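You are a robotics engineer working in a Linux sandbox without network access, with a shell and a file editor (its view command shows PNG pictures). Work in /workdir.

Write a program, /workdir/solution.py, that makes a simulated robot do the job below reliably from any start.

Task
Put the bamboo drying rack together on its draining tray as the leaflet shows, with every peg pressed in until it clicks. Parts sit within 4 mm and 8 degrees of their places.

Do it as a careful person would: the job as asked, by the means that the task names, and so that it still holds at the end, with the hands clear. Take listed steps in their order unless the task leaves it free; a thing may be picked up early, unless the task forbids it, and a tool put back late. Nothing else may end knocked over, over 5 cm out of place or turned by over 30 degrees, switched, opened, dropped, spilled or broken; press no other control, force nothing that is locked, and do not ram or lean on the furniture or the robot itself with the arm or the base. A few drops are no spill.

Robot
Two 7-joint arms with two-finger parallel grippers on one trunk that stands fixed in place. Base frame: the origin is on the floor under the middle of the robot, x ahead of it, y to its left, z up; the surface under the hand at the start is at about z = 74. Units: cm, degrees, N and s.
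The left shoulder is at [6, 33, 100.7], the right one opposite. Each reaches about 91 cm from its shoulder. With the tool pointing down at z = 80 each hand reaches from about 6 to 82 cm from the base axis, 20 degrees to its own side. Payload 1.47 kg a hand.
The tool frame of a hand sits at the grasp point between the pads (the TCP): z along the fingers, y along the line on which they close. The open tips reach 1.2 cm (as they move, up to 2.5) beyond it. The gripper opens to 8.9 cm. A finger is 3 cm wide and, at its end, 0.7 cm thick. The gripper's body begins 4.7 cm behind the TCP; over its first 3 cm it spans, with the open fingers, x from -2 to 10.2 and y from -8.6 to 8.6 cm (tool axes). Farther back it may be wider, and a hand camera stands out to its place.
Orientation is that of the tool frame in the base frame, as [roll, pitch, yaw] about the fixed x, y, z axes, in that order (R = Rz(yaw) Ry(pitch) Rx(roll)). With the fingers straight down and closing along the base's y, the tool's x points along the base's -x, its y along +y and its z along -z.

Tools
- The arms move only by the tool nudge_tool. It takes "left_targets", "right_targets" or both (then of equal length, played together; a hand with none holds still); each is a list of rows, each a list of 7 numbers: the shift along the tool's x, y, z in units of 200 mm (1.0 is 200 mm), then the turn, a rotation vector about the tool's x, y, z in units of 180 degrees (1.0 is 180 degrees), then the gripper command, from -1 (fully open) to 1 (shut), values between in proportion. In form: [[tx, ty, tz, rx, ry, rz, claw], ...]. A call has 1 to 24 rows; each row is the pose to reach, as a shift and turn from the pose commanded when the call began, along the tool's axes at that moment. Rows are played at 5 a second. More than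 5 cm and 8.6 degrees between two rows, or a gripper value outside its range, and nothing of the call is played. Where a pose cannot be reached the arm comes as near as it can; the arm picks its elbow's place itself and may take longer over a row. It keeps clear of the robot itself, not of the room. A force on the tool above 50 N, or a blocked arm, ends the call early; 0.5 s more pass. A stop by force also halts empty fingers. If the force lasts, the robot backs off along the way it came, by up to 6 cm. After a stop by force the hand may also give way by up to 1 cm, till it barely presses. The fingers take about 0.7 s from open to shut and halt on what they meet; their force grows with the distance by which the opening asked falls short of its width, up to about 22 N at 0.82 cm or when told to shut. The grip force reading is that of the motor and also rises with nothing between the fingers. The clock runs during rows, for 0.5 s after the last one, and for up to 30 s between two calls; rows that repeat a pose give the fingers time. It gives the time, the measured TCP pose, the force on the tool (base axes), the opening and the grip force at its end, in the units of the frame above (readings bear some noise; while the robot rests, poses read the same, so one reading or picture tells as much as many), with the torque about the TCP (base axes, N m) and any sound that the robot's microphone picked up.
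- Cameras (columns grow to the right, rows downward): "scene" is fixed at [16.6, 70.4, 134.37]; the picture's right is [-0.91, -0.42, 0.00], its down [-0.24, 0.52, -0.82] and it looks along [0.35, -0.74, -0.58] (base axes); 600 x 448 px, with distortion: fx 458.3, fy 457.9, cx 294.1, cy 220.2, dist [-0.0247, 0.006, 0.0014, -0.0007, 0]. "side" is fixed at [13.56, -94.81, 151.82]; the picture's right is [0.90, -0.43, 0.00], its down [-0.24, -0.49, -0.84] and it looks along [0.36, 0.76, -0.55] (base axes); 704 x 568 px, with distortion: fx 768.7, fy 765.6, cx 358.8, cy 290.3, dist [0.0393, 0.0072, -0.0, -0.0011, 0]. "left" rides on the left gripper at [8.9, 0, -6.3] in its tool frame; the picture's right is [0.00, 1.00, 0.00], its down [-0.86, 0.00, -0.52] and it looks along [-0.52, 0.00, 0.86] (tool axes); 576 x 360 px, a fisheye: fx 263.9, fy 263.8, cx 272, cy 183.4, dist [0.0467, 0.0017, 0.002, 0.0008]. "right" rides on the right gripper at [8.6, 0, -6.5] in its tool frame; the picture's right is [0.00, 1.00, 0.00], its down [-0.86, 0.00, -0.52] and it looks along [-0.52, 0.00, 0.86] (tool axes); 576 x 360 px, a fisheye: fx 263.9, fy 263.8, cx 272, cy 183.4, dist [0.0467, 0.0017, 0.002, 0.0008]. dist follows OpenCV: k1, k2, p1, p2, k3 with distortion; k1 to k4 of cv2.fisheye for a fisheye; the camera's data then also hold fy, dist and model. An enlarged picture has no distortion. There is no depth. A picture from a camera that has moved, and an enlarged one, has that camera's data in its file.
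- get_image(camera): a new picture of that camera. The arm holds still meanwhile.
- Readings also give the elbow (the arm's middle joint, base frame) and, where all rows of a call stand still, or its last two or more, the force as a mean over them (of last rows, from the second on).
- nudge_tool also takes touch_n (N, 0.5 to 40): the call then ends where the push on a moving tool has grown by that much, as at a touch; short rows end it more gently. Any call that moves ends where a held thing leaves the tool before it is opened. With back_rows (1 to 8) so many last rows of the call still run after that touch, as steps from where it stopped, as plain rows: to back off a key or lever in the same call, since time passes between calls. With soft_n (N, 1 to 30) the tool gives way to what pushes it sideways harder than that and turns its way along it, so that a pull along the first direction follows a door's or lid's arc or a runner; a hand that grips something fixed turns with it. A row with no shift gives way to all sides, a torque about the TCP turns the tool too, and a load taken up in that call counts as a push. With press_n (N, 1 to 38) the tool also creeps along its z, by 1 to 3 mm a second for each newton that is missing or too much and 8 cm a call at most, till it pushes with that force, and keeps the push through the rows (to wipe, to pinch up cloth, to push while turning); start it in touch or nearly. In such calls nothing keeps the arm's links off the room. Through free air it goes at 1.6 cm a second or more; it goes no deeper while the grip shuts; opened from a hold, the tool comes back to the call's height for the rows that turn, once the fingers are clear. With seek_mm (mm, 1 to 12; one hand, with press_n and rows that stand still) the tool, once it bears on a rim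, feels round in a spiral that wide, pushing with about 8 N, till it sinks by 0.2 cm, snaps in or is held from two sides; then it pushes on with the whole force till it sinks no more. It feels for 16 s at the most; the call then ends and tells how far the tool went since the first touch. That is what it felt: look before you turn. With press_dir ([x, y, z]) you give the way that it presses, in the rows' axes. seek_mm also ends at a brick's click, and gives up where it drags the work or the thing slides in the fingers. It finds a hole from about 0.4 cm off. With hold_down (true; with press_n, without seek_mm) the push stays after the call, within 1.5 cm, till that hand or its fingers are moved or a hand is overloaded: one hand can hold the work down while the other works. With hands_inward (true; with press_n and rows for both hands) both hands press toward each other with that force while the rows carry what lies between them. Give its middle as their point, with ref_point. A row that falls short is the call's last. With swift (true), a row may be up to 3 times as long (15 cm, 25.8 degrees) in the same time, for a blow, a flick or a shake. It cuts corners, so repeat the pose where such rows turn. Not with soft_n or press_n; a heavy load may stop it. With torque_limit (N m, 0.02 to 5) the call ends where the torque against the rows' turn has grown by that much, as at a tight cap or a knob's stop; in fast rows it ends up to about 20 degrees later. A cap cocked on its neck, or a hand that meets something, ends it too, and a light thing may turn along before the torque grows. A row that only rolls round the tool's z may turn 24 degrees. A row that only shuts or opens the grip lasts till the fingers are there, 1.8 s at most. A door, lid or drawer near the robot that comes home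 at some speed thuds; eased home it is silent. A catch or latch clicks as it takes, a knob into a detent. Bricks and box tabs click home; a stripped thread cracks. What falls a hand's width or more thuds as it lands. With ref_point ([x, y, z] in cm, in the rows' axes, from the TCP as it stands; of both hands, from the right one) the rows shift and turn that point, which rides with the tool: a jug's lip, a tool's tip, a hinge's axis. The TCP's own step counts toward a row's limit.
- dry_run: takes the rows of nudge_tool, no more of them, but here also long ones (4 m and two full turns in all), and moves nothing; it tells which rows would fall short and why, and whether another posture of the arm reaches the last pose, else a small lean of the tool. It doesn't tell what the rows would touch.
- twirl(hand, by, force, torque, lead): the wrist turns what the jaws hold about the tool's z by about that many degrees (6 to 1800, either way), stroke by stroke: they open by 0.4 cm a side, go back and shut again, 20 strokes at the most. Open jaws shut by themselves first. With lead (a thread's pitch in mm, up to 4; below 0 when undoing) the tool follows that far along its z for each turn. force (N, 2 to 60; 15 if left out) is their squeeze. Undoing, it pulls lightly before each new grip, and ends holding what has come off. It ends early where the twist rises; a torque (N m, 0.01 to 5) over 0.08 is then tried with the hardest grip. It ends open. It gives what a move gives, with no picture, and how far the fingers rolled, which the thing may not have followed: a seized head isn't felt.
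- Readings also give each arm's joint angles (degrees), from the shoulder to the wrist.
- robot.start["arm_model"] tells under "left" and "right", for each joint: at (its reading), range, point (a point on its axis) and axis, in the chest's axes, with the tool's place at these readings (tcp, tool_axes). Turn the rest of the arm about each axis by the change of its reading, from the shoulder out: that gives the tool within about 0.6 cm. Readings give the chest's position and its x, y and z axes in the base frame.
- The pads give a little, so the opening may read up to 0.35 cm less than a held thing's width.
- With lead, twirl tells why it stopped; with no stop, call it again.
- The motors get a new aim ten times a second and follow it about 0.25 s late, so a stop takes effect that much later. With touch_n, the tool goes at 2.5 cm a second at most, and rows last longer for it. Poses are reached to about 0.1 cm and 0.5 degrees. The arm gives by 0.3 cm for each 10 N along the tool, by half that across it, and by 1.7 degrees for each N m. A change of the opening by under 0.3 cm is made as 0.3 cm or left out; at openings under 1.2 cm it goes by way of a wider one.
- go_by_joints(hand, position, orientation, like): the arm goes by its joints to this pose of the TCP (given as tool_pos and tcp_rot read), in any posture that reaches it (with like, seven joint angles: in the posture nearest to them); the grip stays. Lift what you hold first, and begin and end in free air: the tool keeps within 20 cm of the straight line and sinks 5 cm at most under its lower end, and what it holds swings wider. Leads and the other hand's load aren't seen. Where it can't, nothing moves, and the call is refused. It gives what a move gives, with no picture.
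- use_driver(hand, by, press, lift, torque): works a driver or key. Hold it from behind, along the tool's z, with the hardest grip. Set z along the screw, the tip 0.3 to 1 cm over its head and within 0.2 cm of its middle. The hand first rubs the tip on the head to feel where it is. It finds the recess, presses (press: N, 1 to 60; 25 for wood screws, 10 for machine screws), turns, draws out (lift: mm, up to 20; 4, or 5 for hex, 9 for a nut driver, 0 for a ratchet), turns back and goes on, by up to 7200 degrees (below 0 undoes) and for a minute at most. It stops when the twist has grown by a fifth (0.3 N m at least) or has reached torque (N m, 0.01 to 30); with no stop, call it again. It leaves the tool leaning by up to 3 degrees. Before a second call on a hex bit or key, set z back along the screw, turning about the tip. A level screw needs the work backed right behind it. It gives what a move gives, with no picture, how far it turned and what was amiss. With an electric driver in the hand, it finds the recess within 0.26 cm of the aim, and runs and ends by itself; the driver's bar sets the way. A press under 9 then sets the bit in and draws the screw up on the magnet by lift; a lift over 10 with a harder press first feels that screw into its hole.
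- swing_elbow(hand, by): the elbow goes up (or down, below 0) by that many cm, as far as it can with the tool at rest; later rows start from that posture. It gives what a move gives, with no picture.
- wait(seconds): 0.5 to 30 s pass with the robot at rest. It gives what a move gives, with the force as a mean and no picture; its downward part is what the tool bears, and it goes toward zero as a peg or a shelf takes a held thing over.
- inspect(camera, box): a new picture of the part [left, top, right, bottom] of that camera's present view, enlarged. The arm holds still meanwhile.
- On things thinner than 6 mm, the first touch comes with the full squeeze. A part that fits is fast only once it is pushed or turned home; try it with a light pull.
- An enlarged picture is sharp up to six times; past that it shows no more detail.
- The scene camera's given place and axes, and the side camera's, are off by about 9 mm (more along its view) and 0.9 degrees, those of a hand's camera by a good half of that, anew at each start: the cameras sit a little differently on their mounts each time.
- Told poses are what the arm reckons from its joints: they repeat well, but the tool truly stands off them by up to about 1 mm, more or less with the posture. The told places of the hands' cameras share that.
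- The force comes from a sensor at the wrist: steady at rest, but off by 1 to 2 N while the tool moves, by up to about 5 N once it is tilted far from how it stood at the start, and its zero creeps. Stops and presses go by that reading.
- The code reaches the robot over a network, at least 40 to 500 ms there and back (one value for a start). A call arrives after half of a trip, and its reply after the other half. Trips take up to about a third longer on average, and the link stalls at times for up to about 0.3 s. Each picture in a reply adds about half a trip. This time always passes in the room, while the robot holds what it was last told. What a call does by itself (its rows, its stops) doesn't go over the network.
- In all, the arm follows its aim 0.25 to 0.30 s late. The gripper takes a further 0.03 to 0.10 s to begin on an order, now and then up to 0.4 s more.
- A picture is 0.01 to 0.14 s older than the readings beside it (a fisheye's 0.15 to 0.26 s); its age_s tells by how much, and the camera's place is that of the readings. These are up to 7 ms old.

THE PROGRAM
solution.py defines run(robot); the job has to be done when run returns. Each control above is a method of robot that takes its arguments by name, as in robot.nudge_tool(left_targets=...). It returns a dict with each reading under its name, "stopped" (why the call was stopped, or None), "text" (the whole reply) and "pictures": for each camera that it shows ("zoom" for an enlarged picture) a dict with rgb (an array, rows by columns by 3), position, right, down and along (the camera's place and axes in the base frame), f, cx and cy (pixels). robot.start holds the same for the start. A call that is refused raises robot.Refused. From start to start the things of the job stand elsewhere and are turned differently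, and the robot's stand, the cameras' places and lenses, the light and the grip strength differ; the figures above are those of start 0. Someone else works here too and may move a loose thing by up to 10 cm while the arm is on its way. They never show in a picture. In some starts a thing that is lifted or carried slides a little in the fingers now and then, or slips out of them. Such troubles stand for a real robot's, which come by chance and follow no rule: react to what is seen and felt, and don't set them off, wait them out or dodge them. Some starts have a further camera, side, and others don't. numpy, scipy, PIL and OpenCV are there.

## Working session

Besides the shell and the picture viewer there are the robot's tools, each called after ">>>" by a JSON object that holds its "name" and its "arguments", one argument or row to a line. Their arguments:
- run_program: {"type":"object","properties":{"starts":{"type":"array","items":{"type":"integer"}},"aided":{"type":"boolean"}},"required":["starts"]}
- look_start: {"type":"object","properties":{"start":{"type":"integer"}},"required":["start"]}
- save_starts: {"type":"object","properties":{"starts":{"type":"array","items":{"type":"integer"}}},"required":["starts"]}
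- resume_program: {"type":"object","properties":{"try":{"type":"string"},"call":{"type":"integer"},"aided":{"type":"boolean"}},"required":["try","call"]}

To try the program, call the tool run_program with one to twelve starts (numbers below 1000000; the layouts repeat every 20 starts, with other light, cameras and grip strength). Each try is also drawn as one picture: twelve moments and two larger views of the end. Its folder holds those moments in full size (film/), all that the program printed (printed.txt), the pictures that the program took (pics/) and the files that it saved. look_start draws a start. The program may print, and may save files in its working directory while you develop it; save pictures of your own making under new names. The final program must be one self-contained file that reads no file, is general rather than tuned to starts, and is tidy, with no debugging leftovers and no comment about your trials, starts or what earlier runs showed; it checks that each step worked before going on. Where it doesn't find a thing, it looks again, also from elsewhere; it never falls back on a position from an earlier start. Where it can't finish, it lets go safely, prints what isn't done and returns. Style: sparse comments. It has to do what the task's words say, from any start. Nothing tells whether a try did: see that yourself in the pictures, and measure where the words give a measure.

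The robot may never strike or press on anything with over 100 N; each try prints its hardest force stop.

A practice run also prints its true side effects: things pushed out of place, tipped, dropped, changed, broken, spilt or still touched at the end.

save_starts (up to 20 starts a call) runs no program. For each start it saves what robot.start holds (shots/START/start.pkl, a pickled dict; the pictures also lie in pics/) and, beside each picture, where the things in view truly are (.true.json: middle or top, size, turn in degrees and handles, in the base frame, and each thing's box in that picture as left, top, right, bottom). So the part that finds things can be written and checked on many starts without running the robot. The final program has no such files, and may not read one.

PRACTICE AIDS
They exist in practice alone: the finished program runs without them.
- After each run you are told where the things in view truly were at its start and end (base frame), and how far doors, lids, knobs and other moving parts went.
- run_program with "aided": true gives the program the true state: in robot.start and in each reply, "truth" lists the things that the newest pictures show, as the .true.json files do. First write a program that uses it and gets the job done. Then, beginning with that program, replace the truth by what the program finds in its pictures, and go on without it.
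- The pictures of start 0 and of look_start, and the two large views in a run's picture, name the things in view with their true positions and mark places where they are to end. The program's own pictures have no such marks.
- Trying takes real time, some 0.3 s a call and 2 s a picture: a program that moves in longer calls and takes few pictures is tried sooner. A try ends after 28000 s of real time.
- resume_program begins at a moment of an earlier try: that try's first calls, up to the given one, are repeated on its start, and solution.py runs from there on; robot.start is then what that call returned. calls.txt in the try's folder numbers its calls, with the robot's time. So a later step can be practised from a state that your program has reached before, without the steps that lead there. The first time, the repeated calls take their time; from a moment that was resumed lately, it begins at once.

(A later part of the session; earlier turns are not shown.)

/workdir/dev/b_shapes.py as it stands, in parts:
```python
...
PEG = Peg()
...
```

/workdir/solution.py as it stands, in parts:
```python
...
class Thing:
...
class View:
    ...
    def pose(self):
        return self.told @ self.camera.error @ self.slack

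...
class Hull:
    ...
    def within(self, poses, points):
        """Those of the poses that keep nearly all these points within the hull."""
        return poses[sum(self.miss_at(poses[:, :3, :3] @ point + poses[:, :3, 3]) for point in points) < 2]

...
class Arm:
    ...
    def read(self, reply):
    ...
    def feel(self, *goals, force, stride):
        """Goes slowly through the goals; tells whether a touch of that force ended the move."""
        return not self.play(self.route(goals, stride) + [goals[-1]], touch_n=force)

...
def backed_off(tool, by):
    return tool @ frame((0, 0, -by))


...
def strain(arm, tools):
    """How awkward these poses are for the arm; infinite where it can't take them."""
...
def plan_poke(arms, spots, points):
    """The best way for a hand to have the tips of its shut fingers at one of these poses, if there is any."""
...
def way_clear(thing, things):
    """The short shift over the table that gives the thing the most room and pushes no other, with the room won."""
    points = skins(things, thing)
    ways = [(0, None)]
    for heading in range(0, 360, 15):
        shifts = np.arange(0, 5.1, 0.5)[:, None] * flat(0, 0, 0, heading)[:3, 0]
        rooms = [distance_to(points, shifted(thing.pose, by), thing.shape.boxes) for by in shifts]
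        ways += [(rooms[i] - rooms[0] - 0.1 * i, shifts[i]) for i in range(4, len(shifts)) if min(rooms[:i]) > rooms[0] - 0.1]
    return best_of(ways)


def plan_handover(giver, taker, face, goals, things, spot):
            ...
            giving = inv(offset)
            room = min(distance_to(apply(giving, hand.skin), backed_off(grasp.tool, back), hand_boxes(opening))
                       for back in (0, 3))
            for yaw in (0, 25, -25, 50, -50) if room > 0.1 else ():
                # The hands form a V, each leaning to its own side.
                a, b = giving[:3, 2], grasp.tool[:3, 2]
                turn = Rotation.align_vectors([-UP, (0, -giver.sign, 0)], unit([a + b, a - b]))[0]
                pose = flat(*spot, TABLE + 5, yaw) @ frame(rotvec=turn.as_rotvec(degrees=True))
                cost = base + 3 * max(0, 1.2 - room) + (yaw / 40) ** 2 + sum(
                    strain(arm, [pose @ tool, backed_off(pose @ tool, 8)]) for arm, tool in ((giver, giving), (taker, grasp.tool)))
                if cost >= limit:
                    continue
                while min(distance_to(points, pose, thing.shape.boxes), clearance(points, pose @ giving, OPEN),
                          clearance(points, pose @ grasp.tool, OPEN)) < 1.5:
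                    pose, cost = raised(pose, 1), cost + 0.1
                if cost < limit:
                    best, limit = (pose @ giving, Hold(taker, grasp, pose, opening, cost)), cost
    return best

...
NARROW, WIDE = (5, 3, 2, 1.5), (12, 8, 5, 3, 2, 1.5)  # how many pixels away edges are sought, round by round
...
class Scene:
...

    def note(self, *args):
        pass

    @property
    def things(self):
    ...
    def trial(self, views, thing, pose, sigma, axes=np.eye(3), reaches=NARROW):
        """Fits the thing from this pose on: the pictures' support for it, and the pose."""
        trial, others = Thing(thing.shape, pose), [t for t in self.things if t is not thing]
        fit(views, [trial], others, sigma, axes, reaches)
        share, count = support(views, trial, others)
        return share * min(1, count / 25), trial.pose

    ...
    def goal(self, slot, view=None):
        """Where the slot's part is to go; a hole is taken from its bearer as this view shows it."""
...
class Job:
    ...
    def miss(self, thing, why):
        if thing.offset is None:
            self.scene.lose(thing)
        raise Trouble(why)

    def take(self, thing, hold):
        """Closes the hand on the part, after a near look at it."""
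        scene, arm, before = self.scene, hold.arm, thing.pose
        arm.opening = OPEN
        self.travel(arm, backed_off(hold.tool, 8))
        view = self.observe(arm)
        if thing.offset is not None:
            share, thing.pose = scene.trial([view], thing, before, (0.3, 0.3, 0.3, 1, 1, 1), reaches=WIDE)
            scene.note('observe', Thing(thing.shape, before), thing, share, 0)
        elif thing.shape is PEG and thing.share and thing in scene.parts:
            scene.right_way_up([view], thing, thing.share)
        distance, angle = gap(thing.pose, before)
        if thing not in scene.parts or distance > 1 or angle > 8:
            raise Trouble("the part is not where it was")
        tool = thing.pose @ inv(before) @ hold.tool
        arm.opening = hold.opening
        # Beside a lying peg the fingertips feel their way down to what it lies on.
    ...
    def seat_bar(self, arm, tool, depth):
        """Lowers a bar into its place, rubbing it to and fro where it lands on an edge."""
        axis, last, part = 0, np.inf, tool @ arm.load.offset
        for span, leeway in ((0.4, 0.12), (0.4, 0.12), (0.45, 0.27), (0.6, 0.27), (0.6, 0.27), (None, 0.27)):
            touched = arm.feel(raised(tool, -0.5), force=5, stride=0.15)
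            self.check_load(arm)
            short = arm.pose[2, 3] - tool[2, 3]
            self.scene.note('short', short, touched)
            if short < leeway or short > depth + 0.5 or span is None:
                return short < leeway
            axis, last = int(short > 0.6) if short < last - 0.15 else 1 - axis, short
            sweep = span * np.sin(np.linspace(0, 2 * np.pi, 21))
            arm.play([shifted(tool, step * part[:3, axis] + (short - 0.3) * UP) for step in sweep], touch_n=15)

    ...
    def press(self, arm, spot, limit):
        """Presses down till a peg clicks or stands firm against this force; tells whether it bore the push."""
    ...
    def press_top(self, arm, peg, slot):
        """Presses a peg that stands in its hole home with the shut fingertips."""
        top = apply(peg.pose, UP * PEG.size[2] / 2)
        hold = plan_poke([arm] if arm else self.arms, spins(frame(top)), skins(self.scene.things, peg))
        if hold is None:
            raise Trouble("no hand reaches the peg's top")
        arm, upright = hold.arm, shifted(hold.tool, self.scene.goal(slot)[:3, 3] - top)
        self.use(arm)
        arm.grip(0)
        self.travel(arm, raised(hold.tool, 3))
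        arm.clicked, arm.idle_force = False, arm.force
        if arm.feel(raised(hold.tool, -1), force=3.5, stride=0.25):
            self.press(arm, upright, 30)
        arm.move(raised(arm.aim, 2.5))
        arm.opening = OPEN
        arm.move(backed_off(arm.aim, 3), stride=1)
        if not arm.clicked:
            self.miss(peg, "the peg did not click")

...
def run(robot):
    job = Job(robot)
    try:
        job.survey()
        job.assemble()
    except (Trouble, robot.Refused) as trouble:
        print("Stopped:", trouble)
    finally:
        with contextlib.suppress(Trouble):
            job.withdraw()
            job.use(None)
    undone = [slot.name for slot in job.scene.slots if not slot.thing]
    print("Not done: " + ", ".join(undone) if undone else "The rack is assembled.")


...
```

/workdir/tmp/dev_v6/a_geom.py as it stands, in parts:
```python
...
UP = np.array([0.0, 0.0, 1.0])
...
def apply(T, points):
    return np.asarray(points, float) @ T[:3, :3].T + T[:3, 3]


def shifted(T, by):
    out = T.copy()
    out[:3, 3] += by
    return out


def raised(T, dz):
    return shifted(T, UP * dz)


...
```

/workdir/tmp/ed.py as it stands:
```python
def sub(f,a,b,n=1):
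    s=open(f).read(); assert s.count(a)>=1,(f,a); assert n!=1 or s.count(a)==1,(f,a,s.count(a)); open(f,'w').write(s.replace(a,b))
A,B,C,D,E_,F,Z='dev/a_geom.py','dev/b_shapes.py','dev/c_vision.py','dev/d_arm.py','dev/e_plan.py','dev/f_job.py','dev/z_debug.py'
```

```bash
cd /workdir; cp -r dev tmp/dev_v7; python - <<'EOF'
exec(open('tmp/ed.py').read())
sub(F, '''        top = apply(peg.pose, UP * PEG.size[2] / 2)
        hold = plan_poke(''', '''        top, seated_top = (apply(pose, UP * PEG.size[2] / 2) for pose in (peg.pose, self.scene.goal(slot)))
        hold = plan_poke(''')
sub(F, '''        arm, upright = hold.arm, shifted(hold.tool, self.scene.goal(slot)[:3, 3] - top)''',
 '''        arm, home, firm = hold.arm, shifted(hold.tool, seated_top - top), False''')
sub(F, '''            self.press(arm, upright, 30)
''', '''            firm = self.press(arm, home, 30) and abs(arm.pose[2, 3] - home[2, 3]) < 0.2
''')
sub(F, '''        if not arm.clicked:
            self.miss(peg, "the peg did not click")''', '''        if not arm.clicked and not firm:
            self.miss(peg, "the peg did not go home")''')
sub(F, '''            touched = arm.feel(raised(tool, -0.5), force=5, stride=0.15)''', '''            arm.feel(raised(tool, -0.5), force=5, stride=0.15)''')
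sub(F, "self.scene.note('short', short, touched)", "self.scene.note('short', short)")
EOF
cat > build.sh <<'EOF'
#!/bin/bash
cd /workdir
if [ $# -gt 0 ]; then cat dev/[a-f]_*.py $@ > solution.py
else cat dev/[a-f]_*.py | python -c "
import sys,re
s=sys.stdin.read()
s=s.replace('    def note(self, *args):\n        pass\n\n','')
s=re.sub(r'(?m)^ *(self\.|scene\.|self\.scene\.)note\(.*\n','',s)
sys.stdout.write(s)" > solution.py; fi
python -c "import solution"
EOF
./build.sh; grep -n "note" solution.py; wc solution.py; python -m pyflakes solution.py; cat dev/a_geom.py dev/b_shapes.py
```

```text
 1939 11632 89797 solution.py
"""Assembles the bamboo drying rack: rails, slats, shelf, pegs, cup. Units: cm, degrees, N."""
import collections
import contextlib
import functools
import itertools

import cv2
import numpy as np
from scipy.ndimage import uniform_filter
from scipy.spatial.transform import Rotation

UP = np.array([0.0, 0.0, 1.0])
DOWN_TOOL = np.diag([-1.0, 1.0, -1.0, 1.0])


class Trouble(Exception):
    """A step that did not work out and may be tried anew."""


def unit(v):
    v = np.asarray(v, float)
    return v / np.maximum(np.linalg.norm(v, axis=-1, keepdims=True), 1e-9)


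def frame(position=(0, 0, 0), rotvec=(0, 0, 0)):
    T = np.eye(4)
    T[:3, :3] = cv2.Rodrigues(np.radians(np.asarray(rotvec, float)))[0]
    T[:3, 3] = position
    return T


def flat(x, y, z, yaw=0.0):
    return frame((x, y, z), (0, 0, yaw))


def inv(T):
    out = np.eye(4)
    out[:3, :3] = T[:3, :3].T
    out[:3, 3] = -T[:3, :3].T @ T[:3, 3]
    return out


def apply(T, points):
    return np.asarray(points, float) @ T[:3, :3].T + T[:3, 3]


def shifted(T, by):
    out = T.copy()
    out[:3, 3] += by
    return out


def raised(T, dz):
    return shifted(T, UP * dz)


def at_height(T, z):
    return raised(T, z - T[2, 3])


def rotvec_of(T):
    return Rotation.from_matrix(T[:3, :3]).as_rotvec(degrees=True)


def yaw_of(T):
    return np.degrees(np.arctan2(T[1, 0], T[0, 0]))


def wrap(angle):
    return (angle + 180) % 360 - 180


def angle_between(a, b):
    return np.degrees(np.arccos(np.clip(unit(a) @ unit(b), -1, 1)))


def swing(a, b):
    """Rotation vector of the shortest turn from direction a to direction b."""
    return unit(np.cross(a, b)) * angle_between(a, b)


def swung(T, axis, position):
    """The pose at that position, turned the shortest way till its z lies along the axis."""
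    out = frame(rotvec=swing(T[:3, 2], axis)) @ T
    out[:3, 3] = position
    return out


def gap(A, B):
    return np.linalg.norm(A[:3, 3] - B[:3, 3]), np.linalg.norm(rotvec_of(inv(A) @ B))


# ---------------------------------------------------------------- the kit

TABLE = 74.0
SHINE, COOL, WHITE, YELLOW = range(4)  # the picture channels in which an edge shows best
FLOOR = 0.4  # the tray's floor above the table
RAIL_Y = 6.0
NOTCH_X = (-10.6, -6.2, -1.8, 2.6)
SHELF_X = 8.8
HOLE_X = 3.0
TENON = 1.0


def box(x, y, z):
    return np.array([sorted(x), sorted(y), sorted(z)], float).T


def box_points(boxes, step):
    """Points all over the faces of the boxes."""
    out = []
    for lo, hi in boxes:
        axes = [np.linspace(a, b, int(np.ceil((b - a) / step)) + 1) for a, b in zip(lo, hi)]
        grid = np.stack(np.meshgrid(*axes, indexing="ij"), -1).reshape(-1, 3)
        out.append(grid[((grid == lo) | (grid == hi)).any(1)])
    return np.vstack(out)


EDGE = np.dtype([(name, float, 3) for name in ("point", "tangent", "out", "face", "beyond")] + [("channel", int)])


def line_edge(a, b, out, face, channel=SHINE, step=0.5):
    """Samples along the edge of a face; `out` is the way out of that face."""
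    a, b = np.array(a, float), np.array(b, float)
    length = np.linalg.norm(b - a)
    along = np.linspace(0.2, length - 0.2, max(4, int(length / step)))
    return [(a + unit(b - a) * t, unit(b - a), out, face, out, channel) for t in along]


def ring_edge(x, z, radius, outward, face_z, channel=SHINE):
    angles = np.linspace(0, 2 * np.pi, 2 * int(5 + 6 * radius), endpoint=False)
    return [(r * radius + (x, 0, z), np.cross(UP, r), outward * r, face_z * UP, outward * r, channel)
            for r in np.c_[np.cos(angles), np.sin(angles), 0 * angles]]


def silhouette(edges):
    """The same edges, for where only one of their two faces is seen."""
    return [(point, tangent, unit(np.add(face, beyond)), face, beyond, YELLOW)
            for point, tangent, _, face, beyond, _ in edges]


class Shape:
    """Boxes for hiding and clearance, points well inside, and edges to match in pictures."""
    round = bamboo = False
    hides = False  # whether it stands tall enough to hide parts
    steep = 0.15  # how squarely a face has to look at the camera

    def __init__(self, name, size, boxes, edges=(), core=(), step=0.6):
        self.name, self.size = name, np.array(size, float)
        self.boxes = np.array(boxes)
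        self.edges = np.array(list(edges), EDGE)
        self.core = np.array(core, float)
        self.skin = box_points(self.boxes, step)

    def shown(self, edges, eyes, ups):
        """For each eye and upward direction in the shape's frame: which edges show."""
        rays = unit(eyes[:, None] - edges["point"])
        face, beyond = (rays * edges["face"]).sum(2), (rays * edges["beyond"]).sum(2)
        lit = (edges["channel"] != SHINE) | (ups @ edges["face"].T > 0.6)
        return np.where(edges["channel"] == YELLOW, face * beyond < 0, (face > self.steep) & lit)

    def outline(self, pose, eye):
        return self.edges[self.shown(self.edges, apply(inv(pose), [eye]), pose[2:3, :3])[0]]


class Bar(Shape):
    """A bar along x, with notches (middle, width) cut into its top or, at a depth below 0, its underside."""
    bamboo = hides = True

    def __init__(self, name, size, notches, depth, holes=(), hole_radius=0.0):
        hx, hy, hz = np.array(size) / 2
        s = np.sign(depth)
        cuts = [-hx] + [x + k * w / 2 for x, w in notches for k in (-1, 1)] + [hx]
        floor = s * hz - depth
        boxes = [box((-hx, hx), (-hy, hy), (-s * hz, floor))]
        corners = []  # the two ends of an edge and the two faces that meet there
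        for k in (-1, 1):
            corners += [((-hx, k * hy, -s * hz), (hx, k * hy, -s * hz), (0, k, 0), (0, 0, -s)),
                        ((k * hx, -hy, -s * hz), (k * hx, hy, -s * hz), (k, 0, 0), (0, 0, -s))]
        for i, (a, b) in enumerate(zip(cuts, cuts[1:])):
            z = floor if i % 2 else s * hz
            corners += [((a, k * hy, z), (b, k * hy, z), (0, k, 0), (0, 0, s)) for k in (-1, 1)]
            if i % 2:
                continue
            boxes.append(box((a, b), (-hy, hy), (floor, z)))
            for x, k in ((a, -1), (b, 1)):
                foot, chamfer = (floor, 0.05 * (depth > 0)) if abs(x) < hx else (-z, 0)
                corners.append(((x - k * chamfer, -hy, z), (x - k * chamfer, hy, z), (k, 0, 0), (0, 0, s)))
                if abs(z - foot) > 0.5:
                    corners += [((x, j * hy, foot), (x, j * hy, z), (k, 0, 0), (0, j, 0)) for j in (-1, 1)]
        edges = []
        for a, b, one, other in corners:
            step = 0.5 if a[0] != b[0] else 0.25
            line = line_edge(a, b, one, other, step=step)
            edges += line + line_edge(a, b, other, one, step=step) + silhouette(line)
        for x, k in itertools.product(holes, (-1, 1)):
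            edges += ring_edge(x, k * hz, hole_radius, -1, k)
        along = np.array([0.9, -0.9, 0.45, -0.45, 0.7, -0.7, 0.2, -0.2]) * hx
        core = [(x, 0, 0) for x in along if hole_radius < 1 or abs(x) > 3]
        super().__init__(name, size, boxes, edges, core)
        self.period = 360 if depth > 0 else 180


class Rod(Shape):
    """A round thing along z. Its edges are given in a frame whose x points at the eye."""
    round = hides = True
    period = 360

    def __init__(self, name, steps, edges, core=()):
        boxes = [box((-radius * a, radius * a), (-radius * b, radius * b), span)
                 for radius, span in steps for a, b in ((0.95, 0.4), (0.4, 0.95), (0.72, 0.72))]
        radius, (_, top) = steps[0]
        super().__init__(name, (2 * radius, 2 * radius, 2 * top), boxes, edges, core)


def flanks(radius, low, high, channel):
    return [(point, tangent, out, (1, 0, 0), (-1, 0, 0), channel) for k in (-1, 1)
            for point, tangent, out, *_ in line_edge((0, k * radius, low), (0, k * radius, high), (0, k, 0), UP, step=0.3)]


class Peg(Rod):
    bamboo = True
    steep = 0.7

    def __init__(self, radius=0.64, half=4.25, tenon_radius=0.4):
        shoulder = TENON - half
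        edges = flanks(radius, shoulder, half - 0.2, YELLOW) + flanks(tenon_radius, -half, shoulder, YELLOW)
        edges += ring_edge(0, half - 0.05, radius - 0.04, 1, 1) + silhouette(ring_edge(0, half - 0.05, radius, 1, 1))
        edges += silhouette(ring_edge(0, shoulder, radius, 1, -1) + ring_edge(0, -half, tenon_radius - 0.1, 1, -1))
        core = [(0, 0, z) for z in (3.4, -2.7, 1.2, -1.2, 2.3)]
        super().__init__("peg", [(radius, (shoulder, half)), (tenon_radius, (-half, shoulder))], edges, core)


class Cup(Rod):
    def __init__(self, radius=2.2, half=5.0):
        edges = ring_edge(0, half, radius, 1, 1, WHITE) + ring_edge(0, half, radius - 0.3, -1, 1, WHITE)
        edges += flanks(radius, -half, half, WHITE)
        edges += [(point, tangent, end, out, end, WHITE)
                  for k in (-1, 1) for point, tangent, out, end, *_ in ring_edge(0, k * half, radius, 1, k)]
        core = [(x, y, z) for x, y in ((0, 1.5), (0, -1.5), (1.5, 0), (-1.5, 0)) for z in (4, -4)]
        super().__init__("cup", [(radius, (-half, half))], edges, core)

    def shown(self, edges, eyes, ups):
        """Only what faces up is white; an upright face takes on the table's colour."""
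        return super().shown(edges, eyes, ups) & (ups @ edges["face"].T > 0.5)


class Leaflet(Shape):
    """The card that stands behind the tray, from the middle of its lower edge, with y up its face."""
    hides = True

    def __init__(self, half=21.0, height=30.0):
        edges = line_edge((-half, 0, 0), (half, 0, 0), (0, -1, 0), UP, WHITE, 1.0)
        for k in (-1, 1):
            edges += line_edge((k * half, 0, 0), (k * half, 10, 0), (k, 0, 0), UP, WHITE)
        super().__init__("leaflet", (2 * half, height, 1), [box((-half, half), (0, height), (-1, 0))], edges, step=2.0)


class Tray(Shape):
    """The tray, from the middle of its underside, with x along the rails."""
    period = 180

    def __init__(self, hx=14.036, hy=9.518, rim=1.40, wall=1.52, inner=0.796, outer=1.107, end=13.126, bead=0.175):
        boxes = [box((-13.8, 13.8), (-9.3, 9.3), (0, FLOOR))]
        edges = []
        x, y, z = hx - bead, hy - bead, rim - bead
        for k in (-1, 1):
            boxes += [box((-13, 13), (k * 9.25, k * 9.45), (0, z)), box((k * 13.75, k * 13.95), (-8.5, 8.5), (0, z))]
            edges += line_edge((-12.6, k * y, z), (12.6, k * y, z), (0, k, 0), UP, COOL)
            edges += line_edge((k * x, -8.1, z), (k * x, 8.1, z), (k, 0, 0), UP, COOL)
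            for c in (-RAIL_Y, RAIL_Y):
                boxes.append(box((k * end, k * 13.5), (c - outer, c + outer), (0, wall)))
                edges += line_edge((k * end, c - 0.7, wall), (k * end, c + 0.7, wall), (-k, 0, 0), UP, WHITE)
                for j in (-1, 1):
                    boxes.append(box((k * 11, k * end), (c + j * inner, c + j * outer), (0, wall)))
                    for d, out in ((inner, -j), (outer, j)):
                        edges += line_edge((k * 11.1, c + j * d, wall), (k * 12.9, c + j * d, wall),
                                           (0, out, 0), UP, WHITE, step=0.3)
        core = [(x, y, 0) for x in (12.3, -12.3, 6, -6) for y in (8, -8, 0)]
        super().__init__("tray", (28, 19, rim), boxes, edges, core)
        self.bead = bead

    def shown(self, edges, eyes, ups):
        toward = (unit(eyes[:, None] - edges["point"]) * edges["out"]).sum(2)
        return np.where(edges["channel"] == COOL, toward < 0.15, toward > 0.08)

    def outline(self, pose, eye):
        edges = super().outline(pose, eye)
        side = unit(np.cross(edges["tangent"], edges["point"] - apply(inv(pose), eye)))
        side *= np.sign((side * (edges["out"] + UP)).sum(1))[:, None]
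        edges["point"] += self.bead * side * (edges["channel"] == COOL)[:, None]
        return edges


TRAY = Tray()
RAIL = Bar("rail", (26, 1.4, 3.2), [(x, 1.92) for x in NOTCH_X] + [(SHELF_X, 5.76)], 1.0)
SLAT = Bar("slat", (17, 1.8, 2.0), [(-RAIL_Y, 1.56), (RAIL_Y, 1.56)], -0.4, (-HOLE_X, HOLE_X), 0.43)
SHELF = Bar("shelf", (17, 5.6, 1.6), [(-RAIL_Y, 1.56), (RAIL_Y, 1.56)], -0.4, (0,), 2.32)
PEG = Peg()
CUP = Cup()
LEAFLET = Leaflet()
BLOCK = Shape("peg block", (17.4, 8, 1.8), [box((-8.7, 8.7), (-4, 4), (0, 1.8))])


class Thing:
    def __init__(self, shape, pose):
        self.shape, self.pose = shape, pose
        self.offset = None  # its pose in the tool's frame while it is held
        self.origin = pose  # where it was last picked up
        self.share = None  # how well the last picture bore it out, if that showed it
        self.failures = collections.Counter()  # by arm

    @property
    def place(self):
        return self.pose[:3, 3]


def tip_reach(width):
    """How far the fingertips stand beyond the TCP; they swing on links 5.5 cm long."""
    return np.sqrt(5.5 ** 2 - ((width - 2) / 2) ** 2) - 3.02


def finger_boxes(width):
    e, w = tip_reach(width), width / 2
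    out = []
    for k in (-1, 1):
        out += [box((-1.55, 1.55), (k * w, k * (w + 0.7)), (e - 4.0, e)),
                box((-1.0, 1.0), (k * w, k * (w + 1.35)), (e - 4.0, e - 0.7)),
                box((-1.3, 1.3), (k * w, k * (w + 2.0)), (e - 5.4, e - 4.0)),
                box((-1.5, 1.5), (k * min(w + 0.3, 1.5), k * (w + 3.4)), (-7.0, e - 5.4))]
    return np.array(out)


BODY_BOXES = np.array([box((-2.3, 2.3), (-6.2, 6.2), (-7.7, -4.7)), box((-5.8, 3.8), (-5.2, 5.2), (-14, -7.7)),
                       box((-5, 5), (-5, 5), (-30, -14)), box((6.5, 11), (-2.2, 2.2), (-9.8, -4.9)),
                       box((3, 8), (-1, 1), (-13, -7.7))])


def hand_boxes(width):
    """The whole hand, with a margin round its body."""
    return np.vstack([finger_boxes(width), BODY_BOXES + [[-0.6], [0.6]]])


class Hand(Shape):
    hides = True

    def __init__(self, width):
        super().__init__("hand", (0, 0, 0), np.vstack([finger_boxes(width), BODY_BOXES]), step=0.8)
python3.13: No module named pyflakes
```

```bash
cd /workdir; cat dev/c_vision.py
```

```text
# ---------------------------------------------------------------- seeing

TABLE_COLOUR = np.array([140, 120, 98], np.float32)


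def sample(image, uv):
    pts = np.ascontiguousarray(uv.reshape(-1, 2), np.float32)
    pad = -len(pts) % 1024
    grid = np.vstack([pts, np.zeros((pad, 2), np.float32)]).reshape(-1, 1024, 2)
    if not len(grid):
        return np.zeros(uv.shape[:-1] + image.shape[2:], np.float32)
    values = cv2.remap(image, grid, None, cv2.INTER_LINEAR, borderMode=cv2.BORDER_REPLICATE)
    return values.reshape(-1, *image.shape[2:])[:len(pts)].reshape(uv.shape[:-1] + image.shape[2:])


def hidden(eye, points, pose, boxes, grow, depth=1):
    """Which points lie behind one of the boxes, seen from the eye; with a greater depth, also before them."""
    back = inv(pose)
    origin = apply(back, eye)
    ray = apply(back, points) - origin
    ray = np.where(np.abs(ray) < 1e-9, 1e-9, ray)[:, None]
    a, b = (boxes[:, 0] - grow - origin) / ray, (boxes[:, 1] + grow - origin) / ray
    enter, leave = np.minimum(a, b).max(2), np.maximum(a, b).min(2)
    return ((enter < leave) & (enter < depth) & (leave > 0)).any(1)


class Camera:
    """What is learnt about one hand's camera: how it sits on its mount, and its colour balance."""

    def __init__(self):
        self.error = np.eye(4)
        self.gains = None


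class View:
    def __init__(self, picture, camera, tool, width):
        self.camera, self.tool, self.lens = camera, tool, picture
        self.told = camera_pose(picture)
        self.slack = np.eye(4)
        self.fingers = finger_boxes(width)
        rgb = cv2.GaussianBlur(np.asarray(picture["rgb"], np.float32), (0, 0), 0.7)
        h, w, _ = rgb.shape
        x, y = np.meshgrid(np.arange(w), np.arange(h))
        usable = (x > 3) & (y > 3) & (x < w - 4) & (y < h - 4)
        usable &= np.hypot(x - picture["cx"], y - picture["cy"]) < 1.1 * picture["f"]
        self.usable = usable.astype(np.float32)
        if camera.gains is None:
            camera.gains = TABLE_COLOUR / self.table_colour(rgb)
        r, g, b = np.moveaxis(rgb * camera.gains, 2, 0)
        self.channels = np.dstack([r + g - 1.3 * b, 2 * (b - r), 1.5 * b, 2.5 * (g - 1.22 * b)])

    @property
    def pose(self):
        return self.told @ self.camera.error @ self.slack

    @property
    def eye(self):
        return self.pose[:3, 3]

    def project(self, points):
        pose, lens = self.pose, self.lens
        d = (points - pose[:3, 3]) @ pose[:3, :3]
        r = np.hypot(d[..., 0], d[..., 1]) + 1e-9
        angle = np.minimum(np.arctan2(r, d[..., 2]), 1.5)
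        a2, k = angle * angle, lens["dist"]
        scale = angle * (1 + a2 * (k[0] + a2 * (k[1] + a2 * (k[2] + a2 * k[3])))) / r
        return np.stack([lens["cx"] + lens["f"] * scale * d[..., 0], lens["cy"] + lens["fy"] * scale * d[..., 1]], -1)

    def free(self, things=()):
        """The part of the picture that neither the fingers nor these things take up."""
        mask = self.usable.copy()
        solids = [(t.pose, t.shape.boxes) for t in things if t.shape.hides]
        for pose, boxes in [(self.tool, self.fingers)] + solids:
            for one in boxes + [[-0.15], [0.15]]:
                for piece in pieces(one, 4.0):
                    uv = self.project(apply(pose, piece))
                    cv2.fillConvexPoly(mask, cv2.convexHull(uv.round().astype(np.int32)), 0)
        return mask

    def sees(self, points, things):
        seen = sample(self.usable, self.project(points)) > 0.99
        seen &= ~hidden(self.eye, points, self.tool, self.fingers, 0.08)
        for thing in things:
            seen[seen] = ~hidden(self.eye, points[seen], thing.pose, thing.shape.boxes, -0.03)
        return seen

    def likeness(self, uv, shape):
        """From 0 to 1, how much these pixels have the shape's colour."""
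        _, cool, white, yellow = np.moveaxis(sample(self.channels, uv), -1, 0)
        if shape is TRAY:
            return np.clip((cool + 45) / 20, 0, 1) * (white < 280)
        if shape is CUP:
            return np.clip((white - 130) / 40, 0, 1)
        return np.clip((yellow - 14) / 16, 0, 1)

    def table_colour(self, rgb):
        x, y = np.meshgrid(np.arange(42, 80.0), np.arange(-25, 40.0))
        uv = self.project(np.stack([x, y, 0 * x + TABLE], -1))
        colours = sample(rgb, uv)[sample(self.free(), uv) > 0.99]
        colours = colours[colours.max(1) > 40]
        warm = np.log((colours[:, 0] + 12) / (colours[:, 2] + 12))
        # The table is the commonest of the warm colours; the tray is bluer, floor and bamboo are yellower.
        levels = np.arange(0.1, 0.7, 0.01)
        votes = [np.sum(np.abs(warm - v) < 0.04) for v in levels]
        return np.median(colours[np.abs(warm - levels[np.argmax(votes)]) < 0.05], 0)


def camera_pose(picture):
    u, _, vt = np.linalg.svd(np.c_[picture["right"], picture["down"], picture["along"]])
    pose = frame(picture["position"])
    pose[:3, :3] = u @ vt
    return pose


def pieces(one, length):
    """The corners of a box, cut into pieces short enough to stay straight in a fisheye's picture."""
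    cuts = [np.linspace(a, b, int(np.ceil((b - a) / length)) + 1) for a, b in one.T]
    return [list(itertools.product(*spans)) for spans in itertools.product(*(zip(c, c[1:]) for c in cuts))]


def facing(poses, eye):
    """Poses of a round thing, turned about its axis so that x points at the eye."""
    out = poses.copy()
    z = poses[..., :3, 2]
    y = unit(np.cross(z, eye - poses[..., :3, 3] + (1e-4, 0, 0)))
    out[..., :3, 0], out[..., :3, 1] = np.cross(y, z), y
    return out


def visible_edges(view, thing, others):
    """The thing's edges that should show, in the base frame: points, tangents, ways out, channels."""
    pose = facing(thing.pose, view.eye) if thing.shape.round else thing.pose
    e = thing.shape.outline(pose, view.eye)
    points, tangents, outs = apply(pose, e["point"]), e["tangent"] @ pose[:3, :3].T, e["out"] @ pose[:3, :3].T
    others = [t for t in others if t is not thing]
    seen = view.sees(points + 0.1 * outs, others) & view.sees(points, others + [thing] * (not thing.shape.round))
    rim = e["channel"] == YELLOW
    for other in others + [thing]:
        if other.shape.bamboo:  # bamboo has no silhouette before bamboo
            test = seen & rim
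            beside = points[test] + 0.12 * outs[test] * (1 if other is thing else 2)
            seen[test] = ~hidden(view.eye, beside, other.pose, other.shape.boxes, 0, depth=9)
    return points[seen], tangents[seen], outs[seen], e["channel"][seen]


def match_edges(view, thing, others, reach):
    """For each visible edge point: the point, its normal in the picture, its channel, its offset and its strength."""
    points, tangents, outs, channel = visible_edges(view, thing, others)
    uv = view.project(points)
    along = unit(view.project(points + 0.01 * tangents) - uv)
    normals = np.c_[along[:, 1], -along[:, 0]]
    normals *= np.sign(((view.project(points + 0.01 * outs) - uv) * normals).sum(1))[:, None]
    steps = np.arange(-reach - 1.5, reach + 1.6, 0.5)
    line = uv[:, None] + steps[:, None] * normals[:, None]
    rows = np.arange(len(points))
    profile = sum(sample(view.channels, line + k * along[:, None])[rows, :, channel] for k in (-1, 0, 1)) / 3
    slope, steps = profile[:, :-4] - profile[:, 4:], steps[2:-2]
    inner = slope[:, 1:-1]
    peaks = np.where((inner >= slope[:, :-2]) & (inner >= slope[:, 2:]), inner, 0)
    best = (peaks * np.exp(-0.5 * (steps[1:-1] / reach) ** 2)).argmax(1) + 1
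    a, b, c = slope[rows, best - 1], slope[rows, best], slope[rows, best + 1]
    offsets = steps[best] + 0.25 * np.clip((a - c) / np.minimum(a - 2 * b + c, -1e-6), -1, 1)
    return points, normals, channel, offsets, np.clip((peaks[rows, best - 1] - 6) / 20, 0, 1)


def motion_rows(view, points, normals, origin, axes):
    """Pixels along the normals for each cm of shift along, and each degree of turn about, the axes."""
    uv = view.project(points)
    pull = np.stack([((view.project(points + 1e-3 * e) - uv) * normals).sum(1) * 1e3 for e in np.eye(3)], 1)
    return np.c_[pull @ axes, np.radians(np.cross(points - origin, pull) @ axes)]


def motion(step, origin, axes):
    """The move that shifts along the axes and turns about them at the origin."""
    move = frame(rotvec=axes @ step[3:])
    move[:3, 3] = origin - move[:3, :3] @ origin + axes @ step[:3]
    return move


RESTING = (1, 1, 0.03, 0.05, 0.05, 5)
LOOSE = (1, 1, 1, 5, 5, 5)
PIXEL_NOISE = np.array([0.8, 0.8, 0.8, 1.5])  # by channel


def fit(views, things, others=(), sigma=RESTING, axes=np.eye(3), reaches=(4, 3, 2, 1.5), errors=()):
    """Moves the things as one till their edges lie on those in the views.

    Errors of the cameras' poses are fitted along; each is a transform, its freedom, and the views that it bears on.
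    """
    others = list(things) + [t for t in others if t not in things]
    prior = np.concatenate([sigma] + [freedom for _, freedom, _ in errors]) ** -2.0
    origin, moved = things[0].place, np.zeros(6)
    for reach in reaches:
        blocks, offsets, weights = [], [], []
        for view, thing in itertools.product(views, things):
            points, normals, channel, off, weight = match_edges(view, thing, others, reach)
            rows = [motion_rows(view, points, normals, origin, axes)]
            if errors:
                own = -motion_rows(view, points, normals, view.eye, view.pose[:3, :3])
                rows += [own * (view in where) for _, _, where in errors]
            blocks.append(np.hstack(rows))
            offsets.append(off)
            weights.append(weight / PIXEL_NOISE[channel] ** 2)
        J, r, w = np.vstack(blocks), np.concatenate(offsets), np.concatenate(weights)
        state = np.concatenate([moved] + [np.r_[T[:3, 3], rotvec_of(T)] for T, _, _ in errors])
        step = np.zeros(len(prior))
        for width in (1.0, 0.5, 0.3, 0.3):
            Jw = J.T * (w / (1 + ((r - J @ step) / (width * reach)) ** 2) ** 2)
            step = np.linalg.solve(Jw @ J + np.diag(prior), Jw @ r - prior * state)
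        moved = moved + step[:6]
        move = motion(step[:6], origin, axes)
        origin = apply(move, origin)
        for thing in things:
            pose = move @ thing.pose
            thing.pose = swung(thing.pose, pose[:3, 2], pose[:3, 3]) if thing.shape.round else pose
        for (T, _, _), change in zip(errors, step[6:].reshape(-1, 2, 3)):
            T[:] = T @ frame(*change)


def fit_mount(views, tray):
    """Learns from its views of the tray how a camera sits on its mount."""
    errors = [(views[0].camera.error, [1] * 6, views)] + [(view.slack, [0.03] * 3 + [0.04] * 3, [view]) for view in views]
    fit(views, [tray], reaches=(12, 9, 6, 4, 3, 2, 1.5, 1.5), errors=errors)


def support(views, thing, others=()):
    """How well the pictures bear a thing out: the share of its edges found in place, and their number."""
    found = total = 0
    for view in views:
        points, _, _, offsets, weights = match_edges(view, thing, others, 2)
        slack = np.maximum(1.2, 0.07 * view.lens["f"] / np.linalg.norm(points - view.eye, axis=1))
        found += np.sum(np.minimum(2 * weights, 1) * (np.abs(offsets) < slack))
        total += len(points)
    return found / max(total, 1), total


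def contrast(views, shape, poses, margin, others=()):
    """For many poses at once: how much the inside stands out along the outline."""
    total, count = np.zeros(len(poses)), np.zeros(len(poses))
    edges = shape.edges[shape.edges["channel"] == COOL] if shape is TRAY else shape.edges
    edges = edges[np.random.default_rng(0).permutation(len(edges))[:70 if shape is TRAY else 400]]
    inward = min(margin, 0.15) if shape is CUP else margin
    for view in views:
        free, eye = view.free(others), view.eye
        for first in range(0, len(poses), 2000):
            part = slice(first, first + 2000)
            turned = facing(poses[part], eye) if shape.round else poses[part]
            turns, places = turned[:, :3, :3], turned[:, :3, 3]
            k, n = np.nonzero(shape.shown(edges, np.einsum("kij,ki->kj", turns, eye - places), turns[:, 2]))
            points, outs = ((turns @ edges[name].T)[k, :, n] for name in ("point", "out"))
            inner, outer = (view.project(places[k] + points + d * outs) for d in (-inward, margin))
            step = (sample(view.channels, inner) - sample(view.channels, outer))[np.arange(len(n)), edges["channel"][n]]
            ok = (sample(free, inner) > 0.99) & (sample(free, outer) > 0.99)
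            total[part] += np.bincount(k, np.tanh(step / 45) * ok, len(turns))
            count[part] += np.bincount(k, ok, len(turns))
    return total / (count + 15)


class Hull:
    """A grid over a box of space: where the views allow a thing of the shape's colour, and where they ask for one."""

    def __init__(self, views, shape, room, known):
        self.step, self.origin = 0.8 if shape is TRAY else 0.3, room[0]
        axes = [np.arange(a, b + 1e-6, self.step) for a, b in room.T]
        self.points = np.stack(np.meshgrid(*axes, indexing="ij"), -1)
        votes = []
        for view in views:
            uv = view.project(self.points)
            votes.append(np.where(sample(view.free(known), uv) > 0.99, view.likeness(uv, shape), 2))
        votes = np.sort(votes + [np.full(self.points.shape[:3], 2)], 0)
        shown = (votes < 2).sum(0)
        # Of four views or more, one may have something else in front.
        self.miss = np.where(shown > 0, 1 - np.minimum(np.where(shown > 3, votes[1], votes[0]), 1), 0.3)
        if shape is not TRAY:  # the floor has the bamboo's colour, but all over
            width = int(9 / self.step)
            self.miss[uniform_filter(((self.miss < 0.5) & (shown > 0)) * 1.0, (width, width, 1)) > 0.75] = 1

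    def miss_at(self, points):
        index = np.round((points - self.origin) / self.step).astype(int)
        return self.miss[tuple(np.clip(index, 0, np.array(self.miss.shape) - 1).T)]

    def within(self, poses, points):
        """Those of the poses that keep nearly all these points within the hull."""
        return poses[sum(self.miss_at(poses[:, :3, :3] @ point + poses[:, :3, 3]) for point in points) < 2]

    def fill(self, shape, turns):
        """The poses with these turns at which the shape lies within the hull."""
        anchors, out = self.points[self.miss < 0.5], []
        for turn in turns:
            spots = anchors - apply(turn, shape.core[0])
            misses = np.zeros(len(spots))
            for i, point in enumerate(apply(turn, shape.core)):
                misses += self.miss_at(spots + point)
                keep = misses < 0.7 + 0.1 * i
                spots, misses = spots[keep], misses[keep]
            out.append(poses_at(spots, turn))
        return np.concatenate(out)


def poses_at(spots, turn):
    poses = np.tile(turn, (len(spots), 1, 1))
    poses[:, :3, 3] = spots
    return poses


def best_apart(poses, scores, shape, count):
    """The best poses that are not next to a better one."""
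    found = []
    while len(found) < count and len(poses) and scores.max() > 0.2:
        best = poses[scores.argmax()]
        found.append(best)
        apart = np.linalg.norm(poses[:, :3, 3] - best[:3, 3], axis=1) > 1.5
        axes = [2] if shape.round else [0, 1, 2]
        apart |= (poses[:, :3, axes] * best[:3, axes]).sum(1).min(1) < 0.95
        poses, scores = poses[apart], scores[apart]
    return found


def search_upright(views, shape, area, level, count, known=()):
    """Likely poses, best first, of a shape that stands upright at this level within the area."""
    z = level + (0 if shape is TRAY else shape.size[2] / 2)
    reach = shape.size[2] / 2 if shape is PEG else 0
    hull = Hull(views, shape, box(*area, (z - reach, z + reach)), known)
    if shape is CUP:
        poses = poses_at(hull.points.reshape(-1, 3), np.eye(4))
    else:
        poses = hull.fill(shape, [flat(0, 0, 0, yaw) for yaw in range(0, 1 if shape.round else shape.period, 3)])
        poses = poses[np.abs(poses[:, 2, 3] - z) < hull.step / 2]
        poses[:, 2, 3] = z
    return best_apart(poses, contrast(views, shape, poses, 0.7 if shape is TRAY else 0.35, known), shape, count)


def search_fallen(views, shape, area, count, known):
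    """Likely poses, best first, of a part that lies in any way within the area."""
    hull = Hull(views, shape, box(*area, (TABLE + 0.6, TABLE + 9)), known)
    step = 80 / shape.size.max()
    along_x = frame(rotvec=(0, 90 * shape.round, 0))
    lines = hull.fill(shape, [flat(0, 0, 0, yaw) @ frame(rotvec=(0, pitch, 0)) @ along_x
                              for pitch in np.arange(0, 90 if shape.round else 35, step)
                              for yaw in np.arange(0, 360, step / np.cos(np.radians(pitch)))])
    if shape.round:
        ways = [np.eye(4), frame(rotvec=(180, 0, 0))]
    else:
        rolls = np.arange(0, 360, 90 / round(shape.size[1:].max() / 1.4))
        ways = [flat(0, 0, 0, yaw) @ frame(rotvec=(roll, 0, 0)) for yaw in range(0, shape.period, 180) for roll in rolls]
    shuffled = np.random.default_rng(0).permutation
    lines = shuffled(lines)[:40000]
    poses = np.concatenate([lines @ way for way in ways])
    if not shape.round:
        poses = hull.within(poses, np.array(list(itertools.product((-0.9, 0.9), (-1, 1), (-1, 1)))) * (shape.size / 2 - 0.55))
    poses = shuffled(poses)[:40000]
    return best_apart(poses, contrast(views, shape, poses, 0.35, known), shape, count)


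def slide_in(views, thing, others, spans, axes=np.eye(3), origin=None, margin=0.2):
    """Tries the thing on a grid of shifts and turns (span and step for each of six) and leaves it at the best."""
    ranges = [np.arange(-span, span + 1e-6, step) if span else [0] for span, step in spans]
    steps = np.array(list(itertools.product(*ranges)))
    origin = thing.place if origin is None else origin
    turns = Rotation.from_rotvec(steps[:, 3:] @ axes.T, degrees=True).as_matrix()
    poses = np.tile(np.eye(4), (len(steps), 1, 1))
    poses[:, :3, :3] = turns @ thing.pose[:3, :3]
    poses[:, :3, 3] = turns @ (thing.place - origin) + origin + steps[:, :3] @ axes.T
    scores = contrast(views, thing.shape, poses, margin, [t for t in others if t is not thing])
    scores -= 0.02 * np.sum((steps / [max(span, 1e-6) for span, _ in spans]) ** 2, 1)
    thing.pose = poses[scores.argmax()]
```

```bash
cd /workdir; python - <<'EOF'
exec(open('tmp/ed.py').read())
sub(F, "    except (Trouble, robot.Refused) as trouble:", "    except Exception as trouble:")
EOF
./build.sh; cat > tmp/lint.py <<'EOF'
import ast, collections, re
src=open('solution.py').read(); t=ast.parse(src)
names=collections.Counter()
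for n in ast.walk(t):
    if isinstance(n, ast.Name) and isinstance(n.ctx, ast.Load): names[n.id]+=1
    if isinstance(n, ast.Attribute) and isinstance(n.ctx, ast.Load): names[n.attr]+=1
for n in ast.walk(t):
    if isinstance(n,(ast.FunctionDef,ast.ClassDef)) and not names[n.name] and not n.name.startswith('__'): print('unused def', n.name)
    if isinstance(n, ast.Attribute) and isinstance(n.ctx, ast.Store) and not names[n.attr]: print('unused attr', n.attr, n.lineno)
    if isinstance(n, ast.FunctionDef):
        loads={m.id for m in ast.walk(n) if isinstance(m, ast.Name) and isinstance(m.ctx, ast.Load)}
        stores={m.id for m in ast.walk(n) if isinstance(m, ast.Name) and isinstance(m.ctx, ast.Store)}|{a.arg for a in n.args.args}
        u=stores-loads-{'_','self'}
        if u: print('unused local', n.name, u)
for n in t.body:
    if isinstance(n, ast.Assign):
        for m in ast.walk(n):
            if isinstance(m, ast.Name) and isinstance(m.ctx, ast.Store) and not names[m.id]: print('unused const', m.id)
    if isinstance(n,(ast.Import,ast.ImportFrom)):
        for a in n.names:
            if not names[a.asname or a.name]: print('unused import', a.name)
print([ (i+1,len(l)) for i,l in enumerate(src.split('\n')) if len(l)>124])
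print(re.findall(r'open\(|pickle|truth|print\(.*', src))
EOF
python tmp/lint.py
```

```text
unused def run
unused local shown {'ups'}
unused local take {'share'}
[(700, 126), (1061, 126), (1085, 131)]
['print("Stopped:", trouble)', 'print("Not done: " + ", ".join(undone) if undone else "The rack is assembled.")']
```

```bash
cd /workdir; python - <<'EOF'
exec(open('tmp/ed.py').read())
sub(F, '''            share, thing.pose = scene.trial([view], thing, before, (0.3, 0.3, 0.3, 1, 1, 1), reaches=WIDE)
            scene.note('observe', Thing(thing.shape, before), thing, share, 0)''', '''            _, thing.pose = scene.trial([view], thing, before, (0.3, 0.3, 0.3, 1, 1, 1), reaches=WIDE)
            scene.note('observe', Thing(thing.shape, before), thing, _, 0)''')
sub(C, '''    if not shape.round:
        poses = hull.within(poses, np.array(list(itertools.product((-0.9, 0.9), (-1, 1), (-1, 1)))) * (shape.size / 2 - 0.55))''',
'''    if not shape.round:
        corners = np.array(list(itertools.product((-0.9, 0.9), (-1, 1), (-1, 1))))
        poses = hull.within(poses, corners * (shape.size / 2 - 0.55))''')
sub(E_, '''        ways += [(rooms[i] - rooms[0] - 0.1 * i, shifts[i]) for i in range(4, len(shifts)) if min(rooms[:i]) > rooms[0] - 0.1]''',
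'''        ways += [(rooms[i] - rooms[0] - 0.1 * i, shifts[i])
                 for i in range(4, len(shifts)) if min(rooms[:i]) > rooms[0] - 0.1]''')
sub(E_, '''                cost = base + 3 * max(0, 1.2 - room) + (yaw / 40) ** 2 + sum(
                    strain(arm, [pose @ tool, backed_off(pose @ tool, 8)]) for arm, tool in ((giver, giving), (taker, grasp.tool)))''',
'''                cost = base + 3 * max(0, 1.2 - room) + (yaw / 40) ** 2
                for arm, tool in ((giver, giving), (taker, grasp.tool)):
                    cost += strain(arm, [pose @ tool, backed_off(pose @ tool, 8)])''')
EOF
./build.sh; python tmp/lint.py; cp solution.py tmp/final_v1.py
```

```text
unused def run
unused local shown {'ups'}
[]
['print("Stopped:", trouble)', 'print("Not done: " + ", ".join(undone) if undone else "The rack is assembled.")']
```

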